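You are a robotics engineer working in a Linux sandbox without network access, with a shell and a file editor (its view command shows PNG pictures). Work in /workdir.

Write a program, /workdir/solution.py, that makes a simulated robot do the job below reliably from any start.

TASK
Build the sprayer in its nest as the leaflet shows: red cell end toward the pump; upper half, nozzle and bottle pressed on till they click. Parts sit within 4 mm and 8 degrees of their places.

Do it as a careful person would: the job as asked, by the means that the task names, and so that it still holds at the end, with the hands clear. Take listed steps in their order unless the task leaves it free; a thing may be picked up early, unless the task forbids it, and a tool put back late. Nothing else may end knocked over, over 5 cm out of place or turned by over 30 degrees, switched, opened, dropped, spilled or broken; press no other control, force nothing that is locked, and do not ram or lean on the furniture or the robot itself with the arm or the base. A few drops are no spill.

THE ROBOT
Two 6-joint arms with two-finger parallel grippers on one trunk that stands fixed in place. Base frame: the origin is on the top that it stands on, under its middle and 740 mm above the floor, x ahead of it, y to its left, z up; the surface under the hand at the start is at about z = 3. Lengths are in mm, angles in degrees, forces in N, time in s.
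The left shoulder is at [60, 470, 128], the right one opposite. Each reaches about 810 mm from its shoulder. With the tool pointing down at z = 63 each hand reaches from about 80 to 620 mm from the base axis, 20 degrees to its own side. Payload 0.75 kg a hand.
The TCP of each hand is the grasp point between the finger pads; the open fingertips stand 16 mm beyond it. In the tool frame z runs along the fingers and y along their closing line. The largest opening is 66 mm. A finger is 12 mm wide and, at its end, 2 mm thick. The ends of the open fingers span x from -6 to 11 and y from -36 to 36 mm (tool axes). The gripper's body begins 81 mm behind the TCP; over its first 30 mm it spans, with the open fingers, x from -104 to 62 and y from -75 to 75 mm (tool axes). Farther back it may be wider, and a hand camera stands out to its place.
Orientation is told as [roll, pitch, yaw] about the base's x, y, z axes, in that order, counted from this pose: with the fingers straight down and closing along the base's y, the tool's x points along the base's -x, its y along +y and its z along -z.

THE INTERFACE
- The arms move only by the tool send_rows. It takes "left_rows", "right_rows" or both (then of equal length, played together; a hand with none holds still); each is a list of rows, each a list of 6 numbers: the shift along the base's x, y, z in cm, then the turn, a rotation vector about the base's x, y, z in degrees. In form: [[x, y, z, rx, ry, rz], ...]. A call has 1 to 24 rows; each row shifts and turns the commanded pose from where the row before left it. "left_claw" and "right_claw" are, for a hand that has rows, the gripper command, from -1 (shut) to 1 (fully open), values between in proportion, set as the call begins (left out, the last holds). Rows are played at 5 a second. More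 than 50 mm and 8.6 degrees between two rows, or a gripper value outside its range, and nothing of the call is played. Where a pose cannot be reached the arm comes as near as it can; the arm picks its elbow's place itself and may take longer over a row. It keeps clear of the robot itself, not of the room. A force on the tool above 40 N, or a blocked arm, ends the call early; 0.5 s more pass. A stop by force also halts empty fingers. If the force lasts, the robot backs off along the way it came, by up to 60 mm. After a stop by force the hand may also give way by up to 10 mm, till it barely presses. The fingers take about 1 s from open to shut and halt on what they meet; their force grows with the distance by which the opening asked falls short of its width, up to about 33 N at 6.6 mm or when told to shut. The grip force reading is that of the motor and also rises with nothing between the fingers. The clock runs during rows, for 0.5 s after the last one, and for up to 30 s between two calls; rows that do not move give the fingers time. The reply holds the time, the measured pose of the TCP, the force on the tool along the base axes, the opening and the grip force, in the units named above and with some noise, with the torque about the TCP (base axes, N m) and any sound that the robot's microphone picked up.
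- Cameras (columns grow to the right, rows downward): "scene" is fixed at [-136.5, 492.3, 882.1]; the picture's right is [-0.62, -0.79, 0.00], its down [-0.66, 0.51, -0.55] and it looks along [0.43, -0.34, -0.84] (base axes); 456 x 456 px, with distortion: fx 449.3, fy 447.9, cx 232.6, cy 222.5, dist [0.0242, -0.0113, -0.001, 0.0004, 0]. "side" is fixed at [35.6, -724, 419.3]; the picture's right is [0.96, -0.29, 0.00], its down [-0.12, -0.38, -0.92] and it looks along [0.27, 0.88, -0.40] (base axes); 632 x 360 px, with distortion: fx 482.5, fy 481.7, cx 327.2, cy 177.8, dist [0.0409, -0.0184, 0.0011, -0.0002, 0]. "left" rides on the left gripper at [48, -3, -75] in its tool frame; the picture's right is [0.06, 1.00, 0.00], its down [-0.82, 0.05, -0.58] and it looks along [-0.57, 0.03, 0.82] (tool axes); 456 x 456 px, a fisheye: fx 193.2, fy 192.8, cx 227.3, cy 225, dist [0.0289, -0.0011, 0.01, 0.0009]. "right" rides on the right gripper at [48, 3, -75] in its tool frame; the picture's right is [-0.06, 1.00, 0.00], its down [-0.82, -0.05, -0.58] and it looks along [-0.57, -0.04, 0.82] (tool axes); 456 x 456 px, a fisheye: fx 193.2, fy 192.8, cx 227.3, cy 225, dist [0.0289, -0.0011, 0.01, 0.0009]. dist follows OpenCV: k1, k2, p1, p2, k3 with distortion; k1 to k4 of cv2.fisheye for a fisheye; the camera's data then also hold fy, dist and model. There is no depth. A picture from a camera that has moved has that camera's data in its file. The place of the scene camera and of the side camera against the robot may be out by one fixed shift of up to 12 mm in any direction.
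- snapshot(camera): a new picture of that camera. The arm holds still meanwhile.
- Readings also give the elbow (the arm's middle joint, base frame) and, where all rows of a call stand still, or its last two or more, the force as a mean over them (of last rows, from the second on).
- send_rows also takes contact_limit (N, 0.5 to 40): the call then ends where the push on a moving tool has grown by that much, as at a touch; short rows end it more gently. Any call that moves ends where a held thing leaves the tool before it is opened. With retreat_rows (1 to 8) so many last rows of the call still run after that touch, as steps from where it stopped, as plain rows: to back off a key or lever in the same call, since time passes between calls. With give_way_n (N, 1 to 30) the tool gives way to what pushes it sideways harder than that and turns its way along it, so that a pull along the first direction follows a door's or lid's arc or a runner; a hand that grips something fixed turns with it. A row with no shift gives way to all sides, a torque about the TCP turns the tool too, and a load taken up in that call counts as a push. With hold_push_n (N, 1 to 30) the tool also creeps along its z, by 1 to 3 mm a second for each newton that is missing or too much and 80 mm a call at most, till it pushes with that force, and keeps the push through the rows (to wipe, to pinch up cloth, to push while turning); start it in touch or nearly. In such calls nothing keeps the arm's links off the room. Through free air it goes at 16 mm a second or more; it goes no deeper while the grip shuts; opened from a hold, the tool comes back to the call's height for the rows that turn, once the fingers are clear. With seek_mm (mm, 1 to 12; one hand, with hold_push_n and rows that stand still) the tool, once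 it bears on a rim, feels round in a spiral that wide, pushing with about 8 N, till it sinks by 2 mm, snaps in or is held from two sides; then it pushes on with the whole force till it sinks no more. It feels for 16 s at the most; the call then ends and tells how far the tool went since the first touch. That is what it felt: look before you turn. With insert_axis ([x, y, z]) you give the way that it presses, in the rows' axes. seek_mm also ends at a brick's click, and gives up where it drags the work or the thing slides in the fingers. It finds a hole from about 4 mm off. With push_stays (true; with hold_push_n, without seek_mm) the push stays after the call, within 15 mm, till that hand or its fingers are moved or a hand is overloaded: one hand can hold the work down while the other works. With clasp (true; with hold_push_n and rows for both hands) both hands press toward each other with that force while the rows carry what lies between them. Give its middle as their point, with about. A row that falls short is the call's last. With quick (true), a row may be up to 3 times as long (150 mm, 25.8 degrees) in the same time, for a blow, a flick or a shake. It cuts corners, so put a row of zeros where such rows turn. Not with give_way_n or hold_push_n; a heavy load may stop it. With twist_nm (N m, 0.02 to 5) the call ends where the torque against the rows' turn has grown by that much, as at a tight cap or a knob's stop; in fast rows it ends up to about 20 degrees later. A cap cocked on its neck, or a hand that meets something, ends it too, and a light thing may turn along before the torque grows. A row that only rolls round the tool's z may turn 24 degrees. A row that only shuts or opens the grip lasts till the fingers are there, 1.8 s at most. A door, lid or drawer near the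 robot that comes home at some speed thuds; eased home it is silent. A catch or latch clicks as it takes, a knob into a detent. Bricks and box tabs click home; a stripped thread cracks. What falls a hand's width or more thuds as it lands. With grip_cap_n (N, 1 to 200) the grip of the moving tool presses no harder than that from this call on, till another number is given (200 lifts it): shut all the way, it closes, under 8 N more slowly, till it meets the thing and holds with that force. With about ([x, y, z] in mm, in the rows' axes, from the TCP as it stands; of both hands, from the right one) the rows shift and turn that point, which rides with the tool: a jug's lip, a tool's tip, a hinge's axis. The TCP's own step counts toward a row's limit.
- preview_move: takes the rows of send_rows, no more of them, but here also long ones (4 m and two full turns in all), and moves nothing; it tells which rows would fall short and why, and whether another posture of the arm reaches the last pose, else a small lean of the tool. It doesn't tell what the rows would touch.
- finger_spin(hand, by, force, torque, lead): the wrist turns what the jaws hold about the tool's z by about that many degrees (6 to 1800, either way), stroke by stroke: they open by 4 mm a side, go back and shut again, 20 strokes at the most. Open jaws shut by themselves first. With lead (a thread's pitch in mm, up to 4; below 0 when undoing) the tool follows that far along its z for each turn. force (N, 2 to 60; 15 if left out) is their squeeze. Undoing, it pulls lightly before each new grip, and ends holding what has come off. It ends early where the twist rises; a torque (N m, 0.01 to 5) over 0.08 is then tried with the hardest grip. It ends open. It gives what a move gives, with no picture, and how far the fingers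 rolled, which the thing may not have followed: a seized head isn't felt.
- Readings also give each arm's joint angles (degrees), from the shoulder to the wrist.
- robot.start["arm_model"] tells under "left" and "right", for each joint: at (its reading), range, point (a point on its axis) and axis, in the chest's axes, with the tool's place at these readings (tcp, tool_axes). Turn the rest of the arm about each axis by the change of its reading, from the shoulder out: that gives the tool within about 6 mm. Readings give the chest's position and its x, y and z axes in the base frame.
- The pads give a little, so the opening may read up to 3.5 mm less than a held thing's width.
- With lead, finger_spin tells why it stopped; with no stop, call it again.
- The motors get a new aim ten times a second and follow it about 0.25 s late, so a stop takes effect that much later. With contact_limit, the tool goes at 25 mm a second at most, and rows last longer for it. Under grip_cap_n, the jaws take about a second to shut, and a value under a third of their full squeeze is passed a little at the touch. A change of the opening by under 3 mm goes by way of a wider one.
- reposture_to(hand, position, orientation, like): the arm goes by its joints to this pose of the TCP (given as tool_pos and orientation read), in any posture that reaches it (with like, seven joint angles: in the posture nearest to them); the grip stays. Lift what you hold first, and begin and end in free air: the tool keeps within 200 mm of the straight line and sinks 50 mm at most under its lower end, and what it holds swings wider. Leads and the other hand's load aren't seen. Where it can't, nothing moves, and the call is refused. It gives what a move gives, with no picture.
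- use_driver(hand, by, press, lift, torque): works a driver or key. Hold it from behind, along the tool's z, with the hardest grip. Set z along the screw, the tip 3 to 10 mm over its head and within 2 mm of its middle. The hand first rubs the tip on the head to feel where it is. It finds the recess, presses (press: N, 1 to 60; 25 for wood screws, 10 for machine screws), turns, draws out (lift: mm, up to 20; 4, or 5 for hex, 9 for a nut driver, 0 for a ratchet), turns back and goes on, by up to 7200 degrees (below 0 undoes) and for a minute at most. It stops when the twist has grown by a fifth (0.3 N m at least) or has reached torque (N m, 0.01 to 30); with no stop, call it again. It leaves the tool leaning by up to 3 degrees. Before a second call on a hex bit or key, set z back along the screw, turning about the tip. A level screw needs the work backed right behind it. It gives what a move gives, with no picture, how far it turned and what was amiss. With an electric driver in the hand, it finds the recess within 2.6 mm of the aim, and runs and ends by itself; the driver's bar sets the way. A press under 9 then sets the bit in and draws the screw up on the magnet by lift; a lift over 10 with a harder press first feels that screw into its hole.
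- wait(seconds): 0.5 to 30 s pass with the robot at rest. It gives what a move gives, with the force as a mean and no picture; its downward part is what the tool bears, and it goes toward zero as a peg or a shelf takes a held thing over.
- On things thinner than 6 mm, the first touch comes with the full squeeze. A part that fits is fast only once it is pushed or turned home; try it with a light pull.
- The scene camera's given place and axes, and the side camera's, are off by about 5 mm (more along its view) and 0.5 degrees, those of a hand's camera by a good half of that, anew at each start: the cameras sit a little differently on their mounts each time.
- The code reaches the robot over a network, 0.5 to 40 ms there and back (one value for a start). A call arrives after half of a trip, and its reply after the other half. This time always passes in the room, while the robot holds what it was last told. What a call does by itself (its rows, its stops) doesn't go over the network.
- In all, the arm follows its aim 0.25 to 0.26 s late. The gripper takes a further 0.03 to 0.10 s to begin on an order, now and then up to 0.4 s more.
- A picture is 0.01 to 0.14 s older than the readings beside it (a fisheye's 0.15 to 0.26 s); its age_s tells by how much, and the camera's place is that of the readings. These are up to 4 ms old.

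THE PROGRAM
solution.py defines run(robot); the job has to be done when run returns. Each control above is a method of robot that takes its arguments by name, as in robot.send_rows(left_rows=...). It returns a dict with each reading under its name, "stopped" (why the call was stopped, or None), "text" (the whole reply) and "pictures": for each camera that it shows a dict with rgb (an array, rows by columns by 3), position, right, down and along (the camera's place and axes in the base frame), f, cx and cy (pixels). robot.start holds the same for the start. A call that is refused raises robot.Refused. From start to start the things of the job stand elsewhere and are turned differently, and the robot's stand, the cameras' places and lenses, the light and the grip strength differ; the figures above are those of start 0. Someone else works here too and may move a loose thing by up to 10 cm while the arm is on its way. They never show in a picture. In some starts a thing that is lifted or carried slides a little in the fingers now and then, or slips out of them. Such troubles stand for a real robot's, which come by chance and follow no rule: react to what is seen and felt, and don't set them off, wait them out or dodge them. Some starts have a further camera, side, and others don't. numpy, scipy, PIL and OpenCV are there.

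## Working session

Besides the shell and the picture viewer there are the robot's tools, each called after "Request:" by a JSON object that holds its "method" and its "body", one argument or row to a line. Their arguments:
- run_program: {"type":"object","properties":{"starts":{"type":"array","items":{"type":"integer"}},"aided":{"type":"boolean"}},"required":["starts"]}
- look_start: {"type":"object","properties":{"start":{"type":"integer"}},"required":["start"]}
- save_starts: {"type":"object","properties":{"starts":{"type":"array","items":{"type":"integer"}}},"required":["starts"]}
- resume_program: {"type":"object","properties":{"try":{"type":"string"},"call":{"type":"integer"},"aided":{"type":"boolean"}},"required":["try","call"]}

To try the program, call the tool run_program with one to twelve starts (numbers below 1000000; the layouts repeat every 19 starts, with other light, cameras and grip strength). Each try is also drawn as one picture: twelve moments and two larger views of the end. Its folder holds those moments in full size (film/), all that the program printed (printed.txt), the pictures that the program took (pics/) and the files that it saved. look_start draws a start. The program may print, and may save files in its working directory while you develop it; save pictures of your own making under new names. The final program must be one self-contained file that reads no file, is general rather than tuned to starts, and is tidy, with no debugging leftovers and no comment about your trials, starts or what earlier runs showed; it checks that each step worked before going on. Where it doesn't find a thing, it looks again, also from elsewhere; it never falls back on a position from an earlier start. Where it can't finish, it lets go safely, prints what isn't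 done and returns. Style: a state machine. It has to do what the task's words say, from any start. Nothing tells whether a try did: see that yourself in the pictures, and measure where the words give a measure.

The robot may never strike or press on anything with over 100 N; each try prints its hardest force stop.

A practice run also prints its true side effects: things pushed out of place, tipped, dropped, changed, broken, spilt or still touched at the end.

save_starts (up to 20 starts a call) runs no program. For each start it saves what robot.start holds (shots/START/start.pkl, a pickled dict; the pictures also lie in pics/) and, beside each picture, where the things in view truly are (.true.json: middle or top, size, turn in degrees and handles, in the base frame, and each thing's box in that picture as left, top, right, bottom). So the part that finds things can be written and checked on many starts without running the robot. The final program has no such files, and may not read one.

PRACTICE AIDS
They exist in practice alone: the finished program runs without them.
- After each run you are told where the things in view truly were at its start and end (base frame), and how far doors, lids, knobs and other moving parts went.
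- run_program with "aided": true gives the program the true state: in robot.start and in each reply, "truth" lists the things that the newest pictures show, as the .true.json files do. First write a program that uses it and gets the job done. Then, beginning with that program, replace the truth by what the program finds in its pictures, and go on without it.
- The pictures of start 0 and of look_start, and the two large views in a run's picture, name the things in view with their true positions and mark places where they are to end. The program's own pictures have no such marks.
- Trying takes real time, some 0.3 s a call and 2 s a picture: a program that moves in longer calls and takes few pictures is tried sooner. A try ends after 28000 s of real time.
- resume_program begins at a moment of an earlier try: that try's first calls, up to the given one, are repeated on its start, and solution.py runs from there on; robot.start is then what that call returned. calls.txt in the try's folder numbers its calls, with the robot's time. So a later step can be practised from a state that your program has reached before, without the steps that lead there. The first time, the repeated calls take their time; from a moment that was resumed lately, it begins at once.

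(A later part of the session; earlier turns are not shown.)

```bash
cd /workdir; cat src/f_cell.py
```

```text
# ---------------------------------------------------------------- the workplace: looking, travelling, gripping

class Bench:
    """Both arms and what is known of the things on the table."""

    CRUISE, WALL, STAND = 95, 392, 55
    OUTLOOKS = [(0, 10), (-140, -50), (-160, -190), (20, -190), (20, -400), (-140, -330), (110, -90), (-130, 130), (-70, 280),
                (80, 250), (220, 300), (200, 440), (-70, 430), (-200, 280), (60, -540), (-120, -500)]
    NEAR_STAND = [(90, 0), (30, -150), (30, 150), (40, -300), (40, 300)]

    def __init__(self, robot):
        self.robot, self.world = robot, World()
        self.arms = [Arm(robot, side, self.world) for side in ('left', 'right')]
        self.nest = self.world.add('nest', NEST_AND_TRAY)
        self.things = {name: self.world.add(name, part.shape) for name, part in PARTS.items()}
        for name, thing in self.things.items():
            thing.part, thing.bite, thing.tried = PARTS[name], 0.0, []
            if thing.part.axis is not None:
                thing.freedom[3 + thing.part.axis] = 0
        self.lower, self.upper = self.things['lower half'], self.things['upper half']
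        self.things['cell'].bed, self.lower.least = self.lower, 0.12
        self.seated, self.leaflet_end = [], 180

    # ---- seeing

    def calibrate(self, arm, view):
        """Find where the camera sits against the fingers."""
        best, fingers = (0.7, None), arm.fingers
        for start in np.vstack([np.zeros(3), 8 * np.eye(3), -8 * np.eye(3), box(-6, 6, -6, 6, -7, 7)]):
            self.world.suppose(fingers, frame(start), (3, 3, 4, 0.2, 0.2, 0.2), arm)
            best = max(best, (self.world.fit(view, arm, [fingers])[fingers][0], fingers.own), key=lambda option: option[0])
            if best[0] > 0.92:
                break
        if best[1] is not None:
            arm.mount = inv(best[1]) @ arm.mount
        self.world.suppose(fingers, np.eye(4), np.zeros(6), arm)
        view.pose = arm.pose() @ arm.mount
        return best[1] is not None

    def orient(self, arm, view, enough=0.8):
        """Find the nest afresh in a picture, and with it how far the arm's readings are out."""
        view.pose = arm.pose() @ arm.mount
        merit, pose = view.spot(self.nest.shape, frame(), self.blocker(view, [arm.fingers]), (-6, 7), 1)[0]
        memo, hints, known = self.world.memo(), {self.nest: inv(view.pose) @ pose}, self.nest.known
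        if not known:
            self.world.suppose(self.nest, frame(pose[:3, 3]), (40, 40, 0, 0, 0, 1))
        self.world.cov[arm.slot[:6], arm.slot[:6]] += 1
        found, visible = self.world.fit(view, arm, [self.nest], hints)[self.nest]
        dbg('   orient', arm.side, round(merit, 2), round(found, 2), round(visible, 2), self.nest.own[:2, 3])  #DEV
        if found > enough and visible > 0.15:
            return True
        self.world.recall(memo)
        self.nest.known = known
        return False

    def study(self, arm, view, *things):
        """Fit these things and the fixed ones to a picture; give those that it bears out, with their scores."""
        anchors = [self.nest] + [self.lower] * (self.lower in self.seated)
        fitted = [thing for thing in dict.fromkeys(anchors + list(things)) if thing.known]
        memo = self.world.memo()
        scores = self.world.fit(view, arm, fitted)
        if scores[self.nest][0] < 0.55 and scores[self.nest][1] > 0.22:
            self.world.recall(memo)
            self.orient(arm, view)
            memo, scores = self.world.memo(), self.world.fit(view, arm, fitted)
        for thing in fitted[1:]:
            glimpsed = thing not in things and (scores[thing][1] < 0.25 or norm(thing.pose[:3, 3] - view.pose[:3, 3]) > 280)
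            if glimpsed or scores[thing][0] > (0.75 if thing in things else 0.62):
                continue
            before, best, enough = memo, self.world.memo(), max(scores[thing][0] + 0.15, 0.6)
            for swing in (0, 6, -6, 12, -12, 19, -19, 26, -26, 34, -34):
                if swing and (not thing.holder or scores[thing][0] > 0.6):
                    break
                self.world.recall(before)
                if thing.holder:
                    self.world.loosen(thing, np.full(6, 3 if thing in (self.lower, self.upper) else 1))
                    self.world.hinge(thing, swing, 6)
                else:
                    self.world.loosen(thing, (5, 5, 4, 6, 6, 7) if thing in things else np.full(6, 3))
                wide, again = self.world.memo(), self.world.fit(view, arm, fitted)
                if again[thing][0] > enough:
                    dbg('   widened', thing.name, swing, np.round(scores[thing], 2), np.round(again[thing], 2))  #DEV
                    memo, best, scores, enough = wide, self.world.memo(), again, again[thing][0]
            self.world.recall(best)
        dbg('   look', len(self.robot.log) - 1, arm.side[0], ' '.join('%s %.2f/%.2f' % (t.name, *scores[t]) for t in fitted if scores[t][1]))  #DEV
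        self.robot.note(view)  #DEV
        seen = [thing for thing in fitted if scores[thing][0] > 0.45]
        if any(scores[thing][1] and thing not in seen for thing in fitted):
            self.world.recall(memo)
            self.world.fit(view, arm, seen)
        return {thing: scores[thing][0] for thing in seen if thing not in things or not self.mark(view, thing) < 0.3}

    def reverse(self, arm, view, thing, enough):
        """Believe that a part lies end for end, if its outline then scores more than this."""
        memo = self.world.memo()
        self.world.suppose(thing, moved(thing.pose, (0, 0, 0, 0, 0, 180)), np.full(6, 2))
        if self.world.fit(view, arm, [thing])[thing][0] > enough:
            return True
        self.world.recall(memo)
        return False

    def mark(self, view, thing):
        """How clearly a part shows what tells it from others and end from end; nan where that is hidden."""
        if thing.part.mark is None or thing.holder or thing in self.seated:
            return np.nan
        return thing.part.mark(view, thing.pose, self.blocker(view, [arm.fingers for arm in self.arms]))

    def look(self, arm, *things):
        return self.study(arm, arm.snap(), *things)

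    def blocker(self, view, things):
        """A test for which points in space are hidden by these things or by the leaflet, or lie off the table."""
        def blocked(points):
            x, y, _ = carry(inv(self.nest.own), points).T
            hidden = ((x > 175) & (y < self.leaflet_end - 20) & (y > -410) | (x > self.WALL + 25)) & self.nest.known
            for thing in things:
                back = inv(thing.pose)
                hidden |= (thing.shape.pierced(carry(back, view.pose[:3, 3]), carry(back, points), 1.5) < 1).any(1)
            return hidden
        return blocked

    def others(self, thing):
        return [other for other in self.things.values() if other.known and other is not thing and not other.holder]

    def relief(self, points, bodies):
        """The height of the highest of some (shape, pose) bodies, or of the table, under each point."""
        points = points * [1, 1, 0]
        eye, height = points.mean(0) + [0, 0, 1e4], np.zeros(len(points))
        for shape, pose in bodies:
            back = inv(pose)
            height = np.maximum(height, 1e4 * (1 - shape.pierced(carry(back, eye), carry(back, points)).min(1)))
        return height

    def recognise(self, arm, view, thing, anywhere=False):
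        """Try the likely poses of a part in a picture. If none holds, gives the best place for a closer look."""
        part, eye = thing.part, view.pose[:3, 3]
        blocked = self.blocker(view, [arm.fingers] + [other for other in self.others(thing) if not anywhere])
        heights = (3, 34) if anywhere and thing is self.upper else (3,)
        guesses = [(*guess, height) for height in heights for guess in view.spot(part.shape, raised(part.rest, height), blocked)]
        lead, last = None, thing.own
        for merit, pose, height in sorted(guesses, key=lambda guess: -guess[0])[:6]:
            if merit < 0.42:
                break
            lift = max(np.median(self.relief(carry(pose, part.shape.points), [(self.nest.shape, self.nest.own)])) - height, -3)
            pose = moved(pose, (eye - pose[:3, 3]) * lift / (eye[2] - pose[2, 3]))
            doubt = (8, 8, 1.5, 1, 1, 4) if thing in (self.lower, self.upper) else (4, 4, 4, 5, 5, 6)
            doubt = np.maximum(doubt, 5 * anywhere)
            flips = (0, 180) if pose[:3, 0] @ last[:3, 0] > 0 else (180, 0)
            for flip in flips if part.axis is not None else (0,):
                memo = self.world.memo()
                self.world.suppose(thing, moved(pose, (0, 0, 0, 0, 0, flip)), doubt)
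                found, visible = self.world.fit(view, arm, [thing])[thing]
                mark = self.mark(view, thing) if part.mark else 2
                dbg('   guess', len(self.robot.log) - 1, thing.name, '%.2f' % merit, thing.own[:3, 3].round(), round(heading(thing.own)), '%.2f/%.2f mark %.1f' % (found, visible, mark))  #DEV
                if found > 0.65 and visible > 0.6 and mark > 1 and norm(thing.own[:3, 3] - eye) < 1.35 * eye[2]:
                    self.bound_leaflet(thing)
                    return None
                if lead is None and found > 0.6 and not mark < 0.4:
                    lead = carry(thing.own, part.shape.points.mean(0))
                self.world.recall(memo)
        thing.known, thing.own = False, last
        return lead

    def bound_leaflet(self, thing):
        """The leaflet's stand cannot reach to where a housing half lies."""
        x, y, _ = carry(inv(self.nest.own) @ thing.pose, thing.shape.points).T
        if thing in (self.lower, self.upper) and y.min() > 0:
            self.leaflet_end = (y[x > 205] + 10).min(initial=self.leaflet_end)

    def search(self, thing):
        """Look for a part where it was last seen, then all over the table, then once more from other angles.

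        Gives the arm that saw it, or None.
        """
        last = carry(thing.own, thing.shape.points.mean(0))
        places = sorted((carry(self.nest.own, (x, y, 0)) for x, y in self.OUTLOOKS), key=lambda place: norm(place - last))
        places += [np.array([x, y, 0.0]) for x, y in self.NEAR_STAND]
        for distance, turn in ((220, 0), (190, 50)):
            queue, followed = [last] + places, []
            while queue:
                place = queue.pop(0)
                close = thing not in (self.lower, self.upper) and any(place is lead for lead in followed)
                arm, view = self.peer(place, 150 if close else distance, turn)
                if arm is None:
                    continue
                self.study(arm, view)
                for other in [other for other in self.things.values() if not other.known and other is not thing]:
                    if other not in self.seated:
                        self.recognise(arm, view, other)
                lead = self.recognise(arm, view, thing)
                if not thing.known and (turn or place is last):
                    lead = self.recognise(arm, view, thing, anywhere=True)
                if thing.known:
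                    return arm
                if lead is not None and len(followed) < 6 and all(norm(lead - old) > 30 for old in followed):
                    followed.append(lead)
                    queue.insert(0, lead)
        return None

    # ---- travelling

    def intrusion(self, points):
        """How deep points lie in the room of the leaflet behind the nest, of the wall, or of the robot's stand."""
        x, y, z = carry(inv(self.nest.own), points).T
        depth = np.min([x - 145 - 0.5 * z, self.leaflet_end - y, y + 430, 290 - z], 0)
        depth = np.maximum(depth, 3 * (points[:, 0] - self.nest.own[0, 3] - self.WALL)) * self.nest.known
        depth = np.maximum(depth, 5 * (np.where(z < 75, 65, 40) - np.hypot(points[:, 0].clip(0), points[:, 1])))
        for arm in self.arms:
            depth = np.maximum(depth, np.minimum(95 - norm(points[:, :2] - arm.pivots[0, :2]), 190 - z))
        return max(depth.max(), 0)

    def cramped(self, tool, load=None):
        """How far the hand, and what it carries, would reach into room that is better left alone."""
        hand = carry(tool, HAND)
        points = hand if load is None else np.vstack([hand, carry(tool @ load.own, load.shape.points[::7])])
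        return max(self.intrusion(points), 3 * (48 - hand[:, 2].min()))

    def above(self, arm, tool, height):
        """The posture over a pose at a height, drawn in toward the shoulder as far as the reach demands."""
        tool = raised(tool, max(height - tool[2, 3], 0))
        inward = np.r_[unit(arm.pivots[0, :2] - tool[:2, 3]), 0]
        for draw in range(0, 120, 8):
            q = arm.posture(moved(tool, inward * draw))
            if q is not None:
                return q
        return arm.posture(tool) if height <= tool[2, 3] else None

    def hover(self, arm, tool, stride, **options):
        """Go straight to a pose in free air, or as near to it as the reach allows."""
        goal = self.above(arm, tool, 0)
        arm.follow(arm.line(arm.q, arm.q if goal is None else goal, stride), **options)

    def travel(self, arm, tool, opening=None, alone=True):
        """Go to a pose, or as nearly over it as the reach allows, by way of a safe height."""
        goal = self.above(arm, tool, 0)
        if goal is None:
            raise Trouble('a pose is out of the %s arm\'s reach' % arm.side)
        way, stops = gap(tool, arm.pose()), [arm.q, goal]
        if norm(way[:2]) > 25 or np.abs(goal - arm.q).max() > 15:
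            if alone:
                self.make_way(arm)
            ends = [self.above(arm, end, self.CRUISE) for end in (arm.pose(), tool)]
            first, last = [stop if end is None else end for stop, end in zip(stops, ends)]
            stops = [arm.q, first, *self.detour(arm, first, last), last, goal]
        path = [q for a, b in zip(stops, stops[1:]) if b is goal or np.abs(a - b).max() > 0.3 for q in arm.line(a, b)]
        arm.follow(path, still=2, opening=opening)

    def detour(self, arm, first, last):
        """Postures to pass through, if the straight way is cramped."""
        def worst(*stops):
            return max(self.cramped(arm.chain(q)[0], arm.held) for a, b in zip(stops, stops[1:]) for q in arm.line(a, b, 60))

        def shifted(q, step):
            tool = moved(arm.chain(q)[0], step)
            return arm.solve(tool, q) if arm.posture(tool) is not None else None
        best, enough = (worst(first, last), []), max(worst(first, first), worst(last, last)) + 3
        middle = arm.line(first, last)
        for step in ((0, 0, 90), (-70, 0, 40), (0, 70, 70), (-70, 70, 50), (70, 0, 70), (0, -70, 70), (-130, 0, 50)):
            for stops in ([middle[len(middle) // 2]], [first, last], [first], [last]):
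                if best[0] <= enough:
                    return best[1]
                stops = [shifted(q, np.array(step)) for q in stops]
                if all(q is not None for q in stops):
                    best = min(best, (worst(first, *stops, last), stops), key=lambda option: option[0])
        if best[0] > enough: dbg('   CRAMPED WAY', best[0], enough)  #DEV
        return min(best, (worst(first, self.home(arm), last), [self.home(arm)]), key=lambda option: option[0])[1]

    def home(self, arm):
        return arm.posture(frame((250, 0.8 * arm.pivots[0, 1], 170)) @ DOWN)

    def send_home(self, arm):
        first = self.above(arm, arm.pose(), 130)
        first, last = arm.q if first is None else first, self.home(arm)
        stops = [arm.q, first, *self.detour(arm, first, last), last]
        arm.follow([q for a, b in zip(stops, stops[1:]) for q in arm.line(a, b)])

    def mate(self, arm):
        return self.arms[arm is self.arms[0]]

    def make_way(self, arm):
        """Send the other arm to its own side."""
        other = self.mate(arm)
        if abs(other.pose()[1, 3]) < 0.6 * abs(other.pivots[0, 1]) or other.pose()[2, 3] < 130:
            self.send_home(other)

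    def outlook(self, arm, point, distance, slant, lean, turn=0.0):
        """The tool pose that has the camera look at a point from its shoulder's side, or None if it can't be taken."""
        out = point[:2] - arm.pivots[0, :2]
        bearing = frame((*point[:2], 10), (0, 0, math.atan2(out[1], out[0]) / RAD + turn))
        tool = bearing @ spin(y=-lean) @ DOWN
        tool[:3, 3] = carry(bearing @ spin(y=-slant), (0, 0, distance)) - tool[:3, :3] @ arm.mount[:3, 3]
        return tool if tool[2, 3] > 70 and self.cramped(tool) < 5 and arm.posture(tool, 3) is not None else None

    def peer(self, point, distance, turn=0.0, wanted=0.0):
        """The arm that can look at a point on the table from most nearly the wanted slant, and its picture."""
        options = [(abs(slant - wanted) + norm(point[:2] - arm.pivots[0, :2]) / 30, arm, slant)
                   for arm in self.arms for slant in (0, 10, -10, 22, 30, 40, 50)]
        for _, arm, slant in sorted(options, key=lambda option: option[0]):
            tool = self.outlook(arm, point, distance, slant, max(slant - 8, 0), turn)
            if tool is not None:
                self.travel(arm, tool, opening=66)
                return arm, arm.snap()
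        return None, None

    def survey(self, point, turn, *things, slant=0.0):
        """Look at some things round a point from above; give those that the picture bears out."""
        arm, view = self.peer(point, 190 - slant, turn, slant)
        return self.study(arm, view, *things) if arm else {}

    def post_lookout(self, arm, housing):
        """Bring the other arm to where it sees the housing from beside this one, and give it; None if it can't."""
        other = self.mate(arm)
        point = carry(housing, (-30, 60 * np.sign(other.pivots[0, 1]), 0))
        for slant, distance in ((32, 210), (38, 230), (45, 250), (50, 300)):
            tool = self.outlook(other, point, distance, slant, slant)
            if tool is not None:
                mine, theirs = [carry(pose, np.vstack([HAND, box(0, 0, -40, 40, 16, 16)])) for pose in (arm.pose(), tool)]
                across = unit((mine.mean(0) - theirs.mean(0)) * [1, 1, 0])
                if (mine @ across).min() - (theirs @ across).max() > 20:
                    self.travel(other, tool, opening=66, alone=False)
                    return other
        return None

    # ---- gripping

    def stubbed(self, thing, pose, grip, hold):
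        """How deep the open fingers would go into the table or into what lies beside a part."""
        half = grip.width / 2
        fingers = [[x, side * y, z] for side in (-1, 1) for z, xs, thick in ((15.4, (-2, 3, 8), 2.6), (0, (-8, 1, 11), 9.3))
                   for x in xs for y in (half + 1.5, half + grip.room, half + grip.room + thick)]
        fingers = carry(pose @ hold, fingers)
        bodies = [(other.shape, other.pose) for other in self.others(thing) + [self.nest] if other not in self.seated]
        walled = self.lower in self.seated and self.relief(pose[None, :3, 3], [(LOWER, self.lower.pose)])[0] > 0
        return max((self.relief(fingers, bodies) + 1 - fingers[:, 2]).max(), bool(walled and thing.part.drop) * (grip.room - 4))

    def plan(self, thing, start, target):
        """The least awkward way to take a thing from a pose to another: its cost, and the arm, the grip, the tool's pose
        in the thing's frame and how far round a round thing the hand comes. Ways like those that have failed cost more.
        """
        part, best = thing.part, (12, None)
        rolls = [(np.eye(4), 0)] + [(frame(turn=np.eye(3)[part.axis] * angle), 4) for angle in (20, -20) if part.axis is not None]
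        options = [(cost + extra, grip, hold, roll) for grip in part.grips for hold, cost in grip.tools() for roll, extra in rolls]
        back = np.zeros(3) if part.entry is None else -part.entry * part.free
        beside = [target @ frame(part.ledge[0])] if part.ledge else []
        for cost, grip, hold, roll in sorted(options, key=lambda option: option[0]):
            if cost < best[0]:
                cost += (self.cramped(start @ roll @ hold) + self.cramped(target @ hold)) / 4
            if cost < best[0]:
                cost += min(self.stubbed(thing, start @ roll, grip, hold), 8)
            approaches = raised(start @ roll, 20), raised(target @ frame(back), part.free)
            for arm in self.arms if cost < best[0] else ():
                postures = [arm.posture(pose @ hold, 3) for pose in (start @ roll, target, *beside)]
                if all(q is not None for q in postures) and all(arm.posture(pose @ hold, 1) is not None for pose in approaches):
                    total = cost + sum(max(50 - q[2], 0) / 20 + max(q[2] - 132, 0) / 5 + abs(q[5]) / 1000 for q in postures[:2])
                    total += max(46 - min(q[2] for q in postures[1:]), 0) / 2 * (part.entry is None)
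                    total += sum(2 for q in postures[:2] for old in thing.tried if np.abs(q - old).max() < 8)
                    best = min(best, (total, (arm, grip, hold, roll)), key=lambda option: option[0])
        if best[1] and start is thing.own: dbg('   plan', thing.name, round(best[0], 1), best[1][0].side, best[1][1].point, best[1][1].room, 'lean', round(math.acos(min(1, -(start @ best[1][2])[2, 2])) / RAD), 'roll', gap(best[1][3], np.eye(4))[3:].sum().round())  #DEV
        return best

    def pinch(self, thing, arm, grip, hold, roll):
        """Close the fingers on a thing, looking at it on the way down."""
        def over(back):
            return thing.pose @ hold @ frame((0, 0, thing.bite - back))

        def sight():
            view = arm.snap()
            score = self.study(arm, view, thing).get(thing)
            if not score:
                thing.known = False
                raise Trouble('the %s is not where it was' % thing.name)
            if thing.part.entry is not None and self.reverse(arm, view, thing, score + 0.08):
                raise Trouble('the %s lies the other way round' % thing.name)
        top = thing.shape.points[:, 2].max() - grip.point[2] + grip.bite
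        thing.own = thing.own @ roll
        thing.tried.append(arm.posture(thing.pose @ hold))
        self.travel(arm, over(top + 30), opening=grip.width + 2 * grip.room)
        self.world.loosen(thing, (2, 2, 0.3, 0.3, 0.3, 2))
        sight()
        arm.go(over(top + 4), 15, still=2)
        sight()
        arm.settle(over(top + 4), 1.2)
        arm.go(over(0), 6, still=1, learn=0.3)
        arm.settle(over(0), 0.9, (0.7, 0.7, 1, 0.3, 0.3, 0.3), 5)
        arm.ease(9, opening=0)
        own = inv(arm.pose()) @ thing.pose
        dbg('   gripped', thing.name, arm.opening, gap(own, inv(hold)).round(1))  #DEV
        if not grip.width - 4 < arm.opening < grip.width + 1.8:
            thing.bite = np.clip(thing.bite + (1 if arm.opening < grip.width else -1), -1.5, 1.5)
            arm.play([], 6, opening=grip.width + 2 * grip.room)
            raise Trouble('the fingers did not close on the %s' % thing.name)
        own[1, 3] -= carry(own, grip.point)[1]
        self.world.suppose(thing, own, (1.5, 1.5, 1.5, 2, 2, 2), arm)
        arm.held, arm.grip, arm.hold = thing, grip, inv(own)
        thing.tried.pop()

    def watch(self, arm, lookout=None):
        """See how the held part lies in the fingers, with the hand's own camera or with the other one.

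        A white part need not stand out against the housing.
        """
        thing = arm.held
        self.world.loosen(thing, (0.4, 0.4, 0.4, 1, 1, 0.7) if lookout else np.full(6, 0.3))
        self.world.hinge(thing, 0, 1)
        may_blend = thing.part.ledge and norm(thing.pose[:2, 3] - self.lower.pose[:2, 3]) < 115
        if arm.opening < arm.grip.width - 4.2 or not (thing in self.look(lookout or arm, thing) or may_blend):
            raise Trouble('the %s does not lie in the fingers as it should' % thing.name)
        if self.dangles(arm):
            raise Trouble('the %s has swung in the fingers' % thing.name)

    def dangles(self, arm):
        """Whether the held part has swung so far between the pads that it has to be taken afresh."""
        swing = gap(inv(arm.held.own), arm.hold)[3:] * arm.held.freedom[3:]
        return not (arm.held.part.drop or arm.held.part.ledge) and norm(swing) > 14

    def carriage(self, arm):
        """The tool's pose in the held part's frame when that is put down; a dangling part rights itself as it lands."""
        return arm.hold if self.dangles(arm) else inv(arm.held.own)

    def point_at(self, point, first):
        """Bring shut fingertips to 8 mm over a point in the lower half's frame. Gives the arm; None if neither reaches."""
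        holds = [frame(point, (0, 0, yaw)) @ DOWN @ frame(-FINGERTIP) for yaw in (0, 45, -45, 90, -90)]
        for hold in holds:
            for arm in (first, self.mate(first)):
                tool = self.lower.pose @ hold
                if arm.posture(tool, 5) is not None and not self.cramped(tool):
                    self.travel(arm, raised(tool, 25), opening=0)
                    arm.play([], 4)
                    self.jostle()
                    self.look(arm)
                    tool = self.lower.pose @ hold
                    arm.go(moved(tool, arm.sweep(9)), 8, still=2)
                    arm.settle(moved(tool, arm.sweep(8)), 1.2)
                    return arm
        return None

    def jostle(self, slide=1.0):
        """Allow for the housing having slid in the nest at a touch."""
        self.world.loosen(self.lower, (slide, slide, 0.1, 0.1, 0.1, 0.5))

    def let_go(self, arm, room=4.0):
        """Stop pressing, open the fingers a little and draw the hand back."""
        if arm.held and not arm.held.part.drop:
            arm.ease()
        if arm.held:
            self.world.suppose(arm.held, arm.held.pose, (1.5, 1.5, 2, 2, 2, 2))
        arm.held = None
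        arm.play([], 7, opening=arm.opening + 1 + 2 * room)
        self.hover(arm, arm.pose() @ frame((0, 0, -12)), 5, learn=0)
        self.hover(arm, arm.pose() @ frame((0, 0, -25)), 15, still=4, opening=66)
```

```bash
cd /workdir; grep -n "STATE close" runs/055_start111/dbg.txt | head; awk '/STATE close/{f=1} f' runs/055_start111/dbg.txt | grep -v "^   look\|settle\|guess" | head -120 | cut -c1-170
```

```text
281:STATE close upper half call 355
360:STATE close upper half call 516
426:STATE close upper half call 657
STATE close upper half call 355
   widened lower half 0 [0.5  0.56] [0.69 0.53]
   touch 5.4 F 2.4 11.21 lag 1.6
   offset upper half [-0.3 -1.   6.7 -0.2 -2.2  0. ] T [233, 28, 41] -90 2 [28, 55]
   touch 5.2 F 2.2 9.12 lag 1.2
   offset upper half [ 1.5  0.5  4.6 -0.6 -0.9 -0. ] T [234, 30, 40] -90 1 [28, 52]
STATE release upper half call 391
STATE check upper half call 395
STATE press upper half call 395
   touch 6.2 F 2.5 19.35 lag 2.4
   HEARD snap 1
   touch 7.5 F -0.0 17.67 lag 1.9
   HEARD pop 0
   HEARD snap 1
   touch 6.2 F 1.6 17.77 lag 2.0
   HEARD pop 0
   HEARD snap 1
   touch 11.2 F 2.4 18.56 lag 2.1
   HEARD pop 0
   HEARD snap 1
   touch 9.9 F 2.3 21.62 lag 2.5
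   HEARD pop 0
SETBACK the upper half has not clicked
STATE recover upper half call 474
STATE choose upper half call 476
STATE move_aside upper half call 476
   plan upper half 0.1 left [-66.   74.3   7. ] 9 lean 0 roll 0.0
   widened lower half 0 [0.41 0.26] [0.62 0.34]
   gripped upper half 34.7 [-1.4  0.5  0.1 -0.1 -0.1  0.1]
STATE park upper half call 487
   widened upper half 0 [0.24 0.52] [0.81 0.58]
   touch 8.7 F 2.0 9.14 lag 1.1
STATE choose upper half call 501
STATE inspect upper half call 501
   widened lower half 0 [0.57 0.68] [0.88 0.71]
   widened switch panel 0 [0.5  0.66] [0.96 0.56]
   offset cell [-1.   0.1 -0.5  0.  -0.   0.3] T [196, 109, 23] -91 0 [16, 30]
   offset pump [-1.2  0.1 -0.3  0.  -0.2  1. ] T [293, 27, 28] -89 30 [11, 44]
   offset collar [ 0.6  0.2  0.9 -0.   0.4  1.3] T [266, -29, 28] -91 90 [14, 41]
   offset muzzle plate [ 0.2  0.4  1.2  0.4 -0.2  0. ] T [293, -71, 28] 0 90 [10, 45]
   offset switch panel [ 0.3 -1.3  1.1 -0.7 -0.9  0. ] T [294, 122, 28] 0 91 [11, 45]
STATE choose upper half call 503
STATE fetch upper half call 503
   plan upper half 0.1 left [-66.   74.3   7. ] 9 lean 0 roll 0.0
   gripped upper half 33.3 [ 0.8  0.3  0.4  0.1  0.5 -0.3]
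STATE close upper half call 516
   widened lower half 0 [0.18 0.28] [0.89 0.32]
   touch 5.5 F -1.7 7.58 lag 1.3
   offset upper half [ 1.6  0.3  4.6 -0.5 -0.8  0.2] T [234, 29, 40] -90 1 [28, 52]
STATE release upper half call 533
STATE check upper half call 537
STATE press upper half call 537
   touch 6.7 F -3.1 19.58 lag 2.2
   touch 5.6 F -0.2 18.14 lag 2.1
   HEARD snap 1
   touch 7.7 F 2.4 19.61 lag 2.1
   HEARD pop 0
   HEARD snap 1
   touch 8.1 F 0.6 18.37 lag 1.8
   HEARD pop 0
   HEARD snap 1
   touch 7.9 F 1.3 19.63 lag 2.4
   HEARD pop 0
SETBACK the upper half has not clicked
STATE recover upper half call 617
STATE choose upper half call 619
STATE move_aside upper half call 619
   plan upper half 0.1 left [-66.   74.3   7. ] 9 lean 0 roll 0.0
   gripped upper half 34.4 [-1.3  1.  -0.3 -0.3 -0.5 -0.3]
STATE park upper half call 630
   touch 8.4 F 2.0 9.37 lag 1.1
STATE choose upper half call 644
STATE inspect upper half call 644
   offset cell [-0.2 -0.  -0.   0.  -0.1  0.4] T [196, 109, 23] -91 0 [16, 30]
   offset pump [-0.2  0.4 -0.2  0.  -0.4  0.8] T [293, 27, 28] -89 30 [11, 44]
   offset collar [ 0.5 -0.2  0.8 -0.   0.3  0.2] T [266, -29, 28] -91 90 [14, 41]
   offset muzzle plate [ 0.3 -0.4  0.5  0.1 -0.2 -0.3] T [292, -71, 28] 0 90 [10, 46]
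   offset switch panel [ 0.2 -0.3 -0.3 -0.   0.1  0. ] T [294, 122, 28] 0 90 [11, 45]
STATE choose upper half call 646
STATE fetch upper half call 646
   plan upper half 0.1 left [-66.   74.3   7. ] 9 lean 0 roll 0.0
   gripped upper half 34.3 [-1.3  1.5 -0.6  0.3 -0.1 -0.2]
STATE close upper half call 657
   widened lower half 0 [0.57 0.28] [0.75 0.32]
   touch 3.7 F 0.7 6.94 lag 1.4
   offset upper half [ 0.4  0.3  4.8 -1.  -0.4  0.2] T [234, 29, 40] -90 1 [28, 52]
STATE release upper half call 673
STATE check upper half call 677
STATE press upper half call 677
   HEARD snap 1
   touch 6.6 F 2.1 19.7 lag 2.4
   HEARD pop 0
   HEARD snap 1
   touch 9.3 F -1.9 19.06 lag 1.9
   HEARD pop 0
   HEARD snap 1
   touch 7.8 F 1.9 19.07 lag 2.4
   HEARD pop 0
   HEARD snap 1
   touch 11.0 F 2.4 18.51 lag 2.2
STATE choose upper half call 742
STATE fetch nozzle call 742
   plan nozzle 3.2 right [ 0 -1  0] 7 lean 17 roll 0.0
   gripped nozzle 16.5 [-0.5 -0.7 -0.1  0.3 -0.1 -0.3]
STATE push nozzle call 754
   offset nozzle [  0.9 -18.6   1.2  -0.1   0.    0.2] T [294, -96, 30] 0 90 [20, 39]
   push [ -0.4 -17.1  -0.3  -0.3   0.    0.1] [-2.7 -4.5  0.3]
   push [ -0.3 -13.7   0.   -0.1   0.    0. ] [-3.1 -4.6  1. ]
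   push [ 0.2 -9.2  0.2  0.1  0.   0.1] [-3.5 -5.1  0.4]
   push [ 0.5 -8.  -0.4 -0.1 -0.  -0.2] [-3.7 -5.7  0.2]
   push [ 1.2 -4.5 -0.2 -0.1 -0.  -0.4] [-2.8 -6.3 -0.2]
   push [ 2.1 -3.  -0.3 -0.2 -0.  -0. ] [-3.2 -7.9  1.2]
   push [ 2.1 -2.  -0.3 -0.3  0.  -0.6] [-3.4 -9.5  1.7]
   push [ 2.  -0.8 -0.6 -0.4  0.  -0.1] [ -4.4 -10.9   2.4]
   push [ 2.2  1.1 -0.5 -0.4  0.  -0.2] [ -4.4 -10.7   0.7]
   HEARD snap 2
   push [ 2.4  3.1 -0.7 -0.3  0.  -0. ] [ -4.4 -11.1   1.6]
STATE release nozzle call 782
STATE check nozzle call 786
STATE choose nozzle call 786
```

```bash
cd /workdir; cat dev/closes.py; cat dev/devlog.py; cat /tmp/tr2.py
```

```text
import pickle,re,glob,sys,numpy as np,math
np.set_printoptions(precision=1,suppress=True,linewidth=200)
A=[]
for d in sorted(sum([glob.glob('/workdir/runs/'+p) for p in sys.argv[1:]],[]),key=lambda d:int(d.split('start')[1])%19):
    L=pickle.load(open(d+'/log.pkl','rb')); lines=open(d+'/dbg.txt').read().split('\n'); st=''; o=[]; side=''
    for i,l in enumerate(lines):
        if l.startswith('STATE'):
            st=l
            if 'close' in st: o.append('|')
            if 'press' in st: o.append('P')
        m=re.match(r'   look (\d+) (\w)',l)
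        if m: call=int(m[1]); 
        if m and 'close' in st: side=m[2]
        if 'SETBACK' in l and ('close' in st or 'press' in st): o.append('X')
        m=re.match(r'   offset upper half \[(.*?)\]',l)
        if m and 'close' in st:
            off=np.array(m[1].split(),float); T={t['name']:t for t in L[call][2].get('truth',[])}
            if 'lower housing half' not in T: continue
            rel=np.array(T['upper housing half']['centre'])-T['lower housing half']['centre']-[0,0,20]
            if not any('/' in x for x in o): A.append(np.r_[off[:3]-rel,rel])
            o.append('%.1f/%d,x%d,z%d'%(off[1],rel[1],rel[0],rel[2]))
    print(int(d.split('start')[1])%19,d.split('/')[-1].replace('_start',' '),side,*o)
A=np.array(A); print(len(A),'err',A[:,:3].mean(0),A[:,:3].std(0),'true',A[:,3:].mean(0),A[:,3:].std(0))

import pickle, os, time, glob, sys, traceback
np.set_printoptions(precision=2, suppress=True, linewidth=200)
DBG = [None]
def dbg(*a):
    if DBG[0] is None: print(*a)
    elif DBG[0]: print(*a, file=DBG[0]); DBG[0].flush()
class Log:
    def __init__(s, robot):
        s._r = robot; s.start = robot.start; s.Refused = robot.Refused; s.log = [('start', {}, s._strip(robot.start))]; s.marks = {}; s.cps = {}
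    def _strip(s, r):
        r = dict(r); r['pictures'] = {c: dict(p) for c, p in r.get('pictures', {}).items()}; return r
    def __getattr__(s, name):
        def f(**kw):
            r = getattr(s._r, name)(**kw); s.log.append((name, kw, s._strip(r))); return r
        return f
    def note(s, view): s.marks[len(s.log) - 1] = (view.marks, view.pose.copy())
    def truth(s, name=None):
        T = {}
        for l in s.log:
            for t in (l[2] or {}).get('truth', []): T[t['name']] = t
        return T if name is None else T.get(TRUE[name])
    def rel(s, name):
        x = s.truth(name)
        return '' if not x else ('T %s %s %s %s' % (x['centre'], x['yaw'], x['tilt'], x['foot_top_z'])).replace('.0', '')
    def save(s):
        pickle.dump(s.log, open('log.pkl', 'wb')); pickle.dump(s.marks, open('marks.pkl', 'wb')); pickle.dump(s.cps, open('cps.pkl', 'wb'))
TRUE = {'lower half': 'lower housing half', 'upper half': 'upper housing half', 'cell': 'purple battery cell', 'pump': 'sprayer pump', 'collar': 'flanged bottle collar', 'muzzle plate': 'muzzle plate', 'switch panel': 'black-keyed switch panel', 'nozzle': 'spray nozzle', 'bottle': 'sprayer bottle'}
ARMKEYS = ('q', 'aim', 'sag', 'error', 'mount', 'told_mount', 'opening', 'force', 'hold')
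def _enc(b, v):
    if isinstance(v, Thing): return ('T', v.name)
    if isinstance(v, Arm): return ('A', v.side)
    if isinstance(v, list): return ('L', [_enc(b, x) for x in v])
    if isinstance(v, dict): return ('D', [(_enc(b, k), _enc(b, x)) for k, x in v.items()])
    return ('V', v.copy() if isinstance(v, np.ndarray) else v)
def _dec(b, e):
    k, v = e
    if k == 'T': return next(t for t in b.world.things if t.name == v)
    if k == 'A': return next(a for a in b.arms if a.side == v)
    if k == 'L': return [_dec(b, x) for x in v]
    if k == 'D': return {_dec(b, p): _dec(b, q) for p, q in v}
    return v
def checkpoint(b, tag):
    if not hasattr(b.robot, 'cps'): return
    b.robot.cps[len(b.robot.log) - 1] = dict(tag=tag, cov=b.world.cov.copy(), clicks=b.world.clicks,
        things=[_enc(b, {k: v for k, v in t.__dict__.items() if k not in ('shape', 'part', 'slot')}) for t in b.world.things], closed=b.lower.shape is CLOSED,
        job=_enc(b, {k: v for k, v in b.__dict__.items() if k not in ('robot', 'world', 'arms', 'things')}),
        arms=[({k: getattr(a, k) for k in ARMKEYS}, a.held and (a.held.name, dict(a.grip.__dict__))) for a in b.arms])
def restore(b, d):
    b.world.cov = d['cov'].copy(); b.world.clicks = d['clicks']; b.__dict__.update(_dec(b, d['job']))
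    for t, e in zip(b.world.things, d['things']): t.__dict__.update(_dec(b, e))
    b.lower.shape = CLOSED if d['closed'] else LOWER
    for a, (v, held) in zip(b.arms, d['arms']):
        a.__dict__.update(v); a.fingers.shape = finger_shape(a.opening)
        if held: a.held = b.things[held[0]]; a.grip = Grip((0, 0, 0), 1); a.grip.__dict__.update(held[1]); a.grip.point = np.array(a.grip.point); a.hold = inv(a.held.own) if a.hold is None else a.hold
    return getattr(b, d['tag'].replace('tamp', 'nudge'))
def true_pose(name, x):
    c = np.array(x['centre'], float); yaw = x['yaw']
    if 'half' in name: return frame((c[0], c[1], 20.6 if 'lower' in name else 0), (0, 0, yaw + 90)) @ frame((58.5, 0, 0)) @ spin(y=-2.45 if 'lower' in name else 0)
    if name == 'cell': return frame(c, (0, 0, yaw + 90))
    if name == 'pump': return frame(c, (0, 0, yaw)) @ frame((-17, 0, 0))
RESUME = None
def run(robot):
    robot = Log(robot); DBG[0] = open('dbg.txt', 'w'); t0 = time.time(); c0 = time.process_time()
    try:
        state = None
        if RESUME:
            d = glob.glob('/workdir/runs/' + RESUME[0])[0]; now = robot.start; old = pickle.load(open(d + '/log.pkl', 'rb')); robot.start = old[0][2]
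            robot.log = old[:RESUME[1] + 1]; job = Job(robot); state = restore(job, pickle.load(open(d + '/cps.pkl', 'rb'))[RESUME[1]])
        else: job = Job(robot)
        (experiment(job) if 'experiment' in globals() else job.run(state))
    except Exception:
        dbg(traceback.format_exc()); print(traceback.format_exc()[-300:])
    finally:
        dbg('END calls', len(robot.log), 'real', round(time.time() - t0), 'cpu', round(time.process_time() - c0)); robot.save()
import sys,pickle,glob,numpy as np
np.set_printoptions(precision=1,suppress=True,linewidth=220)
L=pickle.load(open(glob.glob(f'/workdir/runs/{sys.argv[1]}*')[0]+'/log.pkl','rb'))
for i in range(int(sys.argv[2]),int(sys.argv[3])):
    n,kw,r=L[i]
    T={t['name']:t for t in r.get('truth',[])}
    tt=' '.join('%s %s %s %s'%(w,[int(c) for c in T[k]['centre']],int(T[k]['yaw']),T[k]['tilt']) for w in sys.argv[4:] for k in T if w in k)
    if n!='send_rows': print(i,n,tt); continue
    s='left' if 'left_rows' in kw else 'right'; R=np.array(kw[s+'_rows']); 
    print(i,s[0],len(R),np.array(r[s+'_tool_pos']),np.array(r[s+'_orientation']),'F',np.array(r[s+'_wrist_force']),r[s+'_opening'],tt,r.get('heard') or '')
```

```bash
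cd /workdir; python /tmp/tr2.py 055_start111 395 445 upper lower | cut -c1-200; grep -l "HEARD pop" runs/05[0145]_*/dbg.txt; grep -n -B3 -A12 "Upper\|upper" runs/055_start111/printed.txt | head -40; ls runs/055_start111
```

```text
395 l 6 [212.5  96.4  84.2] [  4.5  -0.9 175.1] F [-0.1 -0.4 -3.5] 65.6 upper [234, 30, 40] -90 1 lower [233, 30, 18] -91 0 
396 r 11 [ 252.2 -377.3  171.8] [ 0.3 -1.9  2.6] F [4.6 2.7 1. ] 65.3 upper [234, 30, 40] -90 1 lower [233, 30, 18] -91 0 
397 l 24 [246.4  62.   95.5] [ -3.7  -0.1 -23.1] F [-3.2  5.2 -1.2] 0.0 upper [234, 30, 40] -90 1 lower [233, 30, 18] -91 0 
398 l 6 [252.4  57.8  81.8] [-3.4  1.2 -1.7] F [ 0.7 -2.   3.1] 0.0 upper [234, 30, 40] -90 1 lower [233, 30, 18] -91 0 
399 l 4 [252.3  58.   81.5] [-3.4  1.3 -1.7] F [-0.5 -0.7  2. ] 0.0 upper [234, 30, 40] -90 1 lower [233, 30, 18] -91 0 
400 snapshot upper [234, 30, 40] -90 1 lower [233, 30, 18] -91 0
401 l 5 [252.5  56.8  67.3] [-4.3  0.8 -2.3] F [0.  0.2 2.6] 0.0 upper [234, 30, 40] -90 1 lower [233, 30, 18] -91 0 
402 l 3 [252.6  57.7  64.2] [-4.2  0.8 -2.3] F [-0.6  1.1  1.1] 0.0 upper [234, 30, 40] -90 1 lower [233, 30, 18] -91 0 
403 l 3 [252.4  57.8  62.3] [-4.2  0.7 -2.3] F [ 0.1 -0.8  1.5] 0.0 upper [234, 30, 40] -90 1 lower [233, 30, 18] -91 0 
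404 l 3 [252.6  57.9  61.8] [-4.1  0.8 -2.3] F [-1.3  2.8  4.3] 0.0 upper [234, 30, 40] -90 1 lower [233, 30, 18] -91 0 
405 l 3 [252.6  57.9  61.8] [-4.1  0.8 -2.3] F [-0.9  0.1  6.6] 0.0 upper [234, 30, 40] -90 1 lower [233, 30, 18] -91 0 
406 l 3 [253.   57.8  61.3] [-4.   0.9 -2.3] F [-2.5  5.7  9.5] 0.0 upper [234, 30, 40] -90 1 lower [233, 30, 18] -91 0 
407 l 3 [253.1  57.6  61.2] [-4.   0.9 -2.3] F [-0.9  3.  12.3] 0.0 upper [234, 30, 40] -90 1 lower [233, 30, 18] -91 0 
408 l 3 [253.   57.5  61.1] [-3.9  0.8 -2.3] F [-2.   3.5 16.7] 0.0 upper [234, 30, 40] -90 1 lower [233, 30, 18] -91 0 
409 l 3 [253.2  57.3  61. ] [-4.   1.  -2.4] F [-3.   7.8 18.3] 0.0 upper [235, 29, 40] -90 1 lower [233, 29, 18] -91 0 
410 l 3 [253.2  57.2  61. ] [-4.   1.  -2.4] F [-2.2  5.8 20.2] 0.0 upper [235, 29, 40] -90 1 lower [233, 29, 18] -91 0 
411 l 4 [252.4  57.4  85.1] [-4.2  0.8 -2.6] F [ 0.5 -1.9 -3.4] 0.0 upper [233, 30, 39] -91 0 lower [233, 29, 18] -91 0 
412 l 10 [286.8 -34.1  86.8] [-3.6  1.2 -3.3] F [ 0.  -1.4  2.2] 0.0 upper [233, 30, 39] -91 0 lower [233, 29, 18] -91 0 
413 l 4 [286.8 -34.   86.5] [-3.6  1.3 -3.3] F [ 0.8 -1.2  1.9] 0.0 upper [233, 30, 39] -91 0 lower [233, 29, 18] -91 0 
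414 snapshot upper [233, 30, 39] -91 0 lower [233, 29, 18] -91 0
415 l 4 [289.3 -34.7  73.9] [-4.5  1.2 -3.2] F [  4.9 -11.7   0. ] 0.0 upper [233, 30, 39] -91 0 lower [233, 29, 18] -91 0 
416 l 3 [289.3 -34.   71.1] [-4.4  1.3 -3.2] F [ 1.4 -3.9  2.6] 0.0 upper [233, 30, 39] -91 0 lower [233, 29, 18] -91 0 
417 l 3 [289.4 -32.9  70.1] [-3.8  1.4 -3.2] F [-5.2  9.2 -0.9] 0.0 upper [233, 30, 39] -91 0 lower [233, 29, 18] -91 0 
418 l 3 [289.4 -32.8  69.5] [-3.8  1.4 -3.2] F [-2.2  3.7  1.1] 0.0 upper [233, 30, 39] -91 0 lower [233, 29, 18] -91 0 
419 l 3 [289.7 -33.9  67.2] [-3.9  1.5 -3.2] F [-2.4  6.2  1. ] 0.0 upper [233, 30, 39] -91 0 lower [233, 29, 18] -91 0 
420 l 3 [289.7 -34.   66.8] [-3.9  1.5 -3.2] F [-4.4  7.7  3.4] 0.0 upper [233, 30, 39] -91 1 lower [233, 29, 18] -91 0 
421 l 3 [289.6 -34.   66.7] [-3.5  1.6 -3.2] F [-4.6  9.   6.1] 0.0 upper [233, 30, 39] -91 1 lower [233, 29, 18] -91 0 
422 l 3 [289.8 -34.4  66.6] [-3.6  1.6 -3.2] F [ 1.9 -3.  12.2] 0.0 upper [233, 29, 39] -91 0 lower [233, 29, 18] -91 0 snap
423 l 3 [289.8 -34.4  66.3] [-3.6  1.6 -3.2] F [-1.9  3.4 11.2] 0.0 upper [233, 29, 38] -91 0 lower [233, 29, 18] -91 0 
424 l 3 [289.9 -34.5  66.3] [-3.7  1.6 -3.2] F [-4.2  8.2 11.9] 0.0 upper [233, 29, 38] -91 0 lower [234, 29, 18] -91 0 
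425 l 3 [290.  -34.8  66.2] [-3.8  1.6 -3.2] F [ 1.1 -1.9 16.9] 0.0 upper [234, 29, 38] -91 0 lower [234, 29, 18] -91 0 
426 l 4 [290.1 -34.9  91.6] [-3.8  1.6 -3.4] F [ 0.8 -1.6 -3. ] 0.0 upper [233, 30, 39] -91 0 lower [233, 29, 18] -91 0 pop
427 l 10 [293.1  90.8  89.9] [-3.2  0.9 -2.6] F [ 1.2 -2.6  1.8] 0.0 upper [233, 30, 39] -91 0 lower [233, 29, 18] -91 0 
428 l 4 [293.   90.9  89.7] [-3.2  1.  -2.6] F [ 2.1 -1.9  1.1] 0.0 upper [233, 30, 39] -91 0 lower [233, 29, 18] -91 0 
429 snapshot upper [233, 30, 39] -91 0 lower [233, 29, 18] -91 0
430 l 6 [292.4  88.5  79.6] [-5.2  0.2 -2.5] F [ 4.  -6.9 -0.7] 0.0 upper [233, 30, 39] -91 0 lower [233, 29, 18] -91 0 
431 l 2 [292.1  93.   73.1] [-3.7  0.5 -2.3] F [-1.3  2.1  1.7] 0.0 upper [233, 30, 39] -91 0 lower [233, 29, 18] -91 0 
432 l 2 [293.5  90.4  72.3] [-4.3  0.2 -2.2] F [-0.3 -0.5  1.6] 0.0 upper [233, 30, 39] -91 0 lower [233, 29, 18] -91 0 
433 l 3 [292.6  90.   71.7] [-4.4  0.4 -2.2] F [-1.1  1.3  1.7] 0.0 upper [233, 30, 39] -91 0 lower [233, 29, 18] -91 0 
434 l 3 [292.3  90.4  67.1] [-4.   0.8 -2.2] F [-3.6  4.2  1.3] 0.0 upper [233, 30, 39] -91 0 lower [233, 29, 18] -91 0 
435 l 3 [292.3  90.4  67. ] [-4.   0.8 -2.2] F [-1.4  2.3  2.9] 0.0 upper [233, 30, 39] -91 0 lower [233, 29, 18] -91 0 
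436 l 3 [292.6  90.   66.5] [-3.9  0.8 -2.2] F [-3.5  4.1  4.1] 0.0 upper [234, 29, 39] -91 1 lower [233, 29, 18] -91 0 
437 l 3 [292.6  89.9  66.4] [-3.9  0.9 -2.2] F [-3.1  3.   6.7] 0.0 upper [234, 29, 39] -91 1 lower [233, 29, 18] -91 0 
438 l 3 [292.6  89.9  66.2] [-3.9  0.9 -2.2] F [-3.1  3.7 13.6] 0.0 upper [234, 29, 38] -91 0 lower [234, 29, 18] -91 0 snap
439 l 3 [292.7  89.7  66.1] [-3.7  1.  -2.3] F [-4.   6.  13.7] 0.0 upper [234, 29, 38] -91 0 lower [234, 29, 18] -91 0 
440 l 3 [292.7  89.6  66. ] [-3.7  1.  -2.3] F [-2.8  1.9 16. ] 0.0 upper [234, 29, 38] -91 0 lower [234, 29, 18] -91 0 
441 l 3 [292.9  89.5  65.9] [-3.8  1.1 -2.3] F [-2.7  4.6 18.4] 0.0 upper [234, 29, 38] -91 0 lower [234, 29, 18] -91 0 
442 l 4 [292.1  90.2  92.5] [-3.9  1.  -2.3] F [ 0.3 -1.4 -3.8] 0.0 upper [234, 29, 39] -90 0 lower [234, 29, 18] -91 0 pop
443 l 8 [178.3  99.6  84.9] [-3.5  1.4 -2.5] F [-1.1  2.6  0.2] 0.0 upper [234, 29, 39] -90 0 lower [234, 29, 18] -91 0 
444 l 4 [178.3  99.6  84.8] [-3.4  1.4 -2.5] F [-1.8  2.7 -0.1] 0.0 upper [234, 29, 39] -90 0 lower [234, 29, 18] -91 0 
runs/050_start61/dbg.txt
runs/050_start71/dbg.txt
runs/051_start85/dbg.txt
runs/054_start90/dbg.txt
runs/054_start98/dbg.txt
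runs/055_start111/dbg.txt
runs/055_start99/dbg.txt
1:Setback: the upper half has not clicked
2:Setback: the upper half has not clicked
3-The sprayer is built.
calls.txt
cps.pkl
dbg.txt
film
film.png
log.pkl
marks.pkl
pics
printed.txt
solution.py
```

```bash
cd /workdir; for r in 050_start61 050_start71 051_start85 054_start90 054_start98 055_start99; do echo == $r; grep "STATE \(close\|press\|push\|review\|centre\)\|HEARD\|SETBACK" runs/$r/dbg.txt | awk '/STATE close/{f=1} f' | sed 's/STATE //; s/   HEARD //; s/ call / /' | tr '\n' ';' | cut -c1-900; echo; done; python dev/closes.py "055_*" "054_*"
```

```text
== 050_start61
close upper half 304;press upper half 377;snap 1;pop 0;SETBACK the upper half has not clicked;close upper half 511;snap 1;press upper half 533;push nozzle 561;snap 2;push bottle 594;snap 3;review bottle 622;centre bottle 624;review lower half 639;centre lower half 642;review lower half 656;

== 050_start71
close upper half 410;snap 1;pop 0;press upper half 433;snap 1;pop 0;snap 1;push nozzle 479;snap 2;push bottle 516;snap 3;review bottle 543;centre bottle 545;review lower half 558;centre lower half 560;review lower half 572;

== 051_start85
close upper half 624;press upper half 713;snap 1;pop 0;snap 1;pop 0;snap 1;push nozzle 773;snap 2;push bottle 804;snap 3;review bottle 826;centre bottle 828;review lower half 841;

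== 054_start90
close upper half 421;snap 1;press upper half 446;push nozzle 474;snap 2;push bottle 510;snap 3;pop, pop 1;SETBACK a latch has come undone;push bottle 546;SETBACK a latch has come undone;push bottle 562;SETBACK a latch has come undone;push bottle 574;SETBACK a latch has come undone;push bottle 590;SETBACK a latch has come undone;push bottle 606;SETBACK a latch has come undone;push bottle 619;SETBACK a latch has come undone;push bottle 633;SETBACK a latch has come undone;push bottle 651;SETBACK a latch has come undone;

== 054_start98
close upper half 527;press upper half 550;snap 1;pop 0;snap 1;SETBACK the fingers did not close on the nozzle;push nozzle 610;snap 2;push bottle 644;snap 3;review bottle 670;centre bottle 672;review lower half 685;

== 055_start99
close upper half 343;press upper half 367;snap 1;push nozzle 396;pop 0;SETBACK a latch has come undone;press nozzle 430;snap 1;push nozzle 457;snap 2;push bottle 483;snap 3;review bottle 509;centre bottle 511;review lower half 523;

0 054 95 r | P
1 054 96 r | P
2 055 97 r | 1.0/-1,x0,z2 P
3 054 98 r | -1.1/2,x-1,z1 P
4 055 99 r | 0.3/0,x1,z2 P P
5 055 100 r | -0.3/-1,x0,z3 P
6 054 101 r | -0.0/0,x0,z2 P
7 054 102 r | P
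8 055 103 r | P
9 054 104 r | P
10 055 105 r | -0.6/0,x0,z3 P
11 054 106 r | P
12 055 107 r | P
13 055 108 r | P
14 055 109 r | P
14 054 90 r | P
15 055 110 r | -0.3/-2,x0,z3 0.6/-1,x1,z1 P
15 054 91 r | P
16 055 111 r | -1.0/-2,x-1,z3 0.5/0,x1,z2 P X | 0.3/0,x1,z2 P X | 0.3/0,x1,z2 P
16 054 92 r | -0.6/-4,x4,z4 P
17 055 112 r | 0.1/0,x0,z1 P
17 054 93 r | 0.3/-1,x-1,z4 P
18 055 113 r | -0.3/3,x-1,z4 -0.8/3,x0,z4 -2.6/2,x0,z4 1.7/6,x-2,z7 -2.6/2,x0,z4 2.0/6,x-1,z5 -0.3/3,x-1,z4 P X
18 054 94 r | P
12 err [0.6 0.3 2.5] [0.4 1.9 1.2] true [ 0.1 -0.5  2.7] [1.3 1.8 1. ]
```

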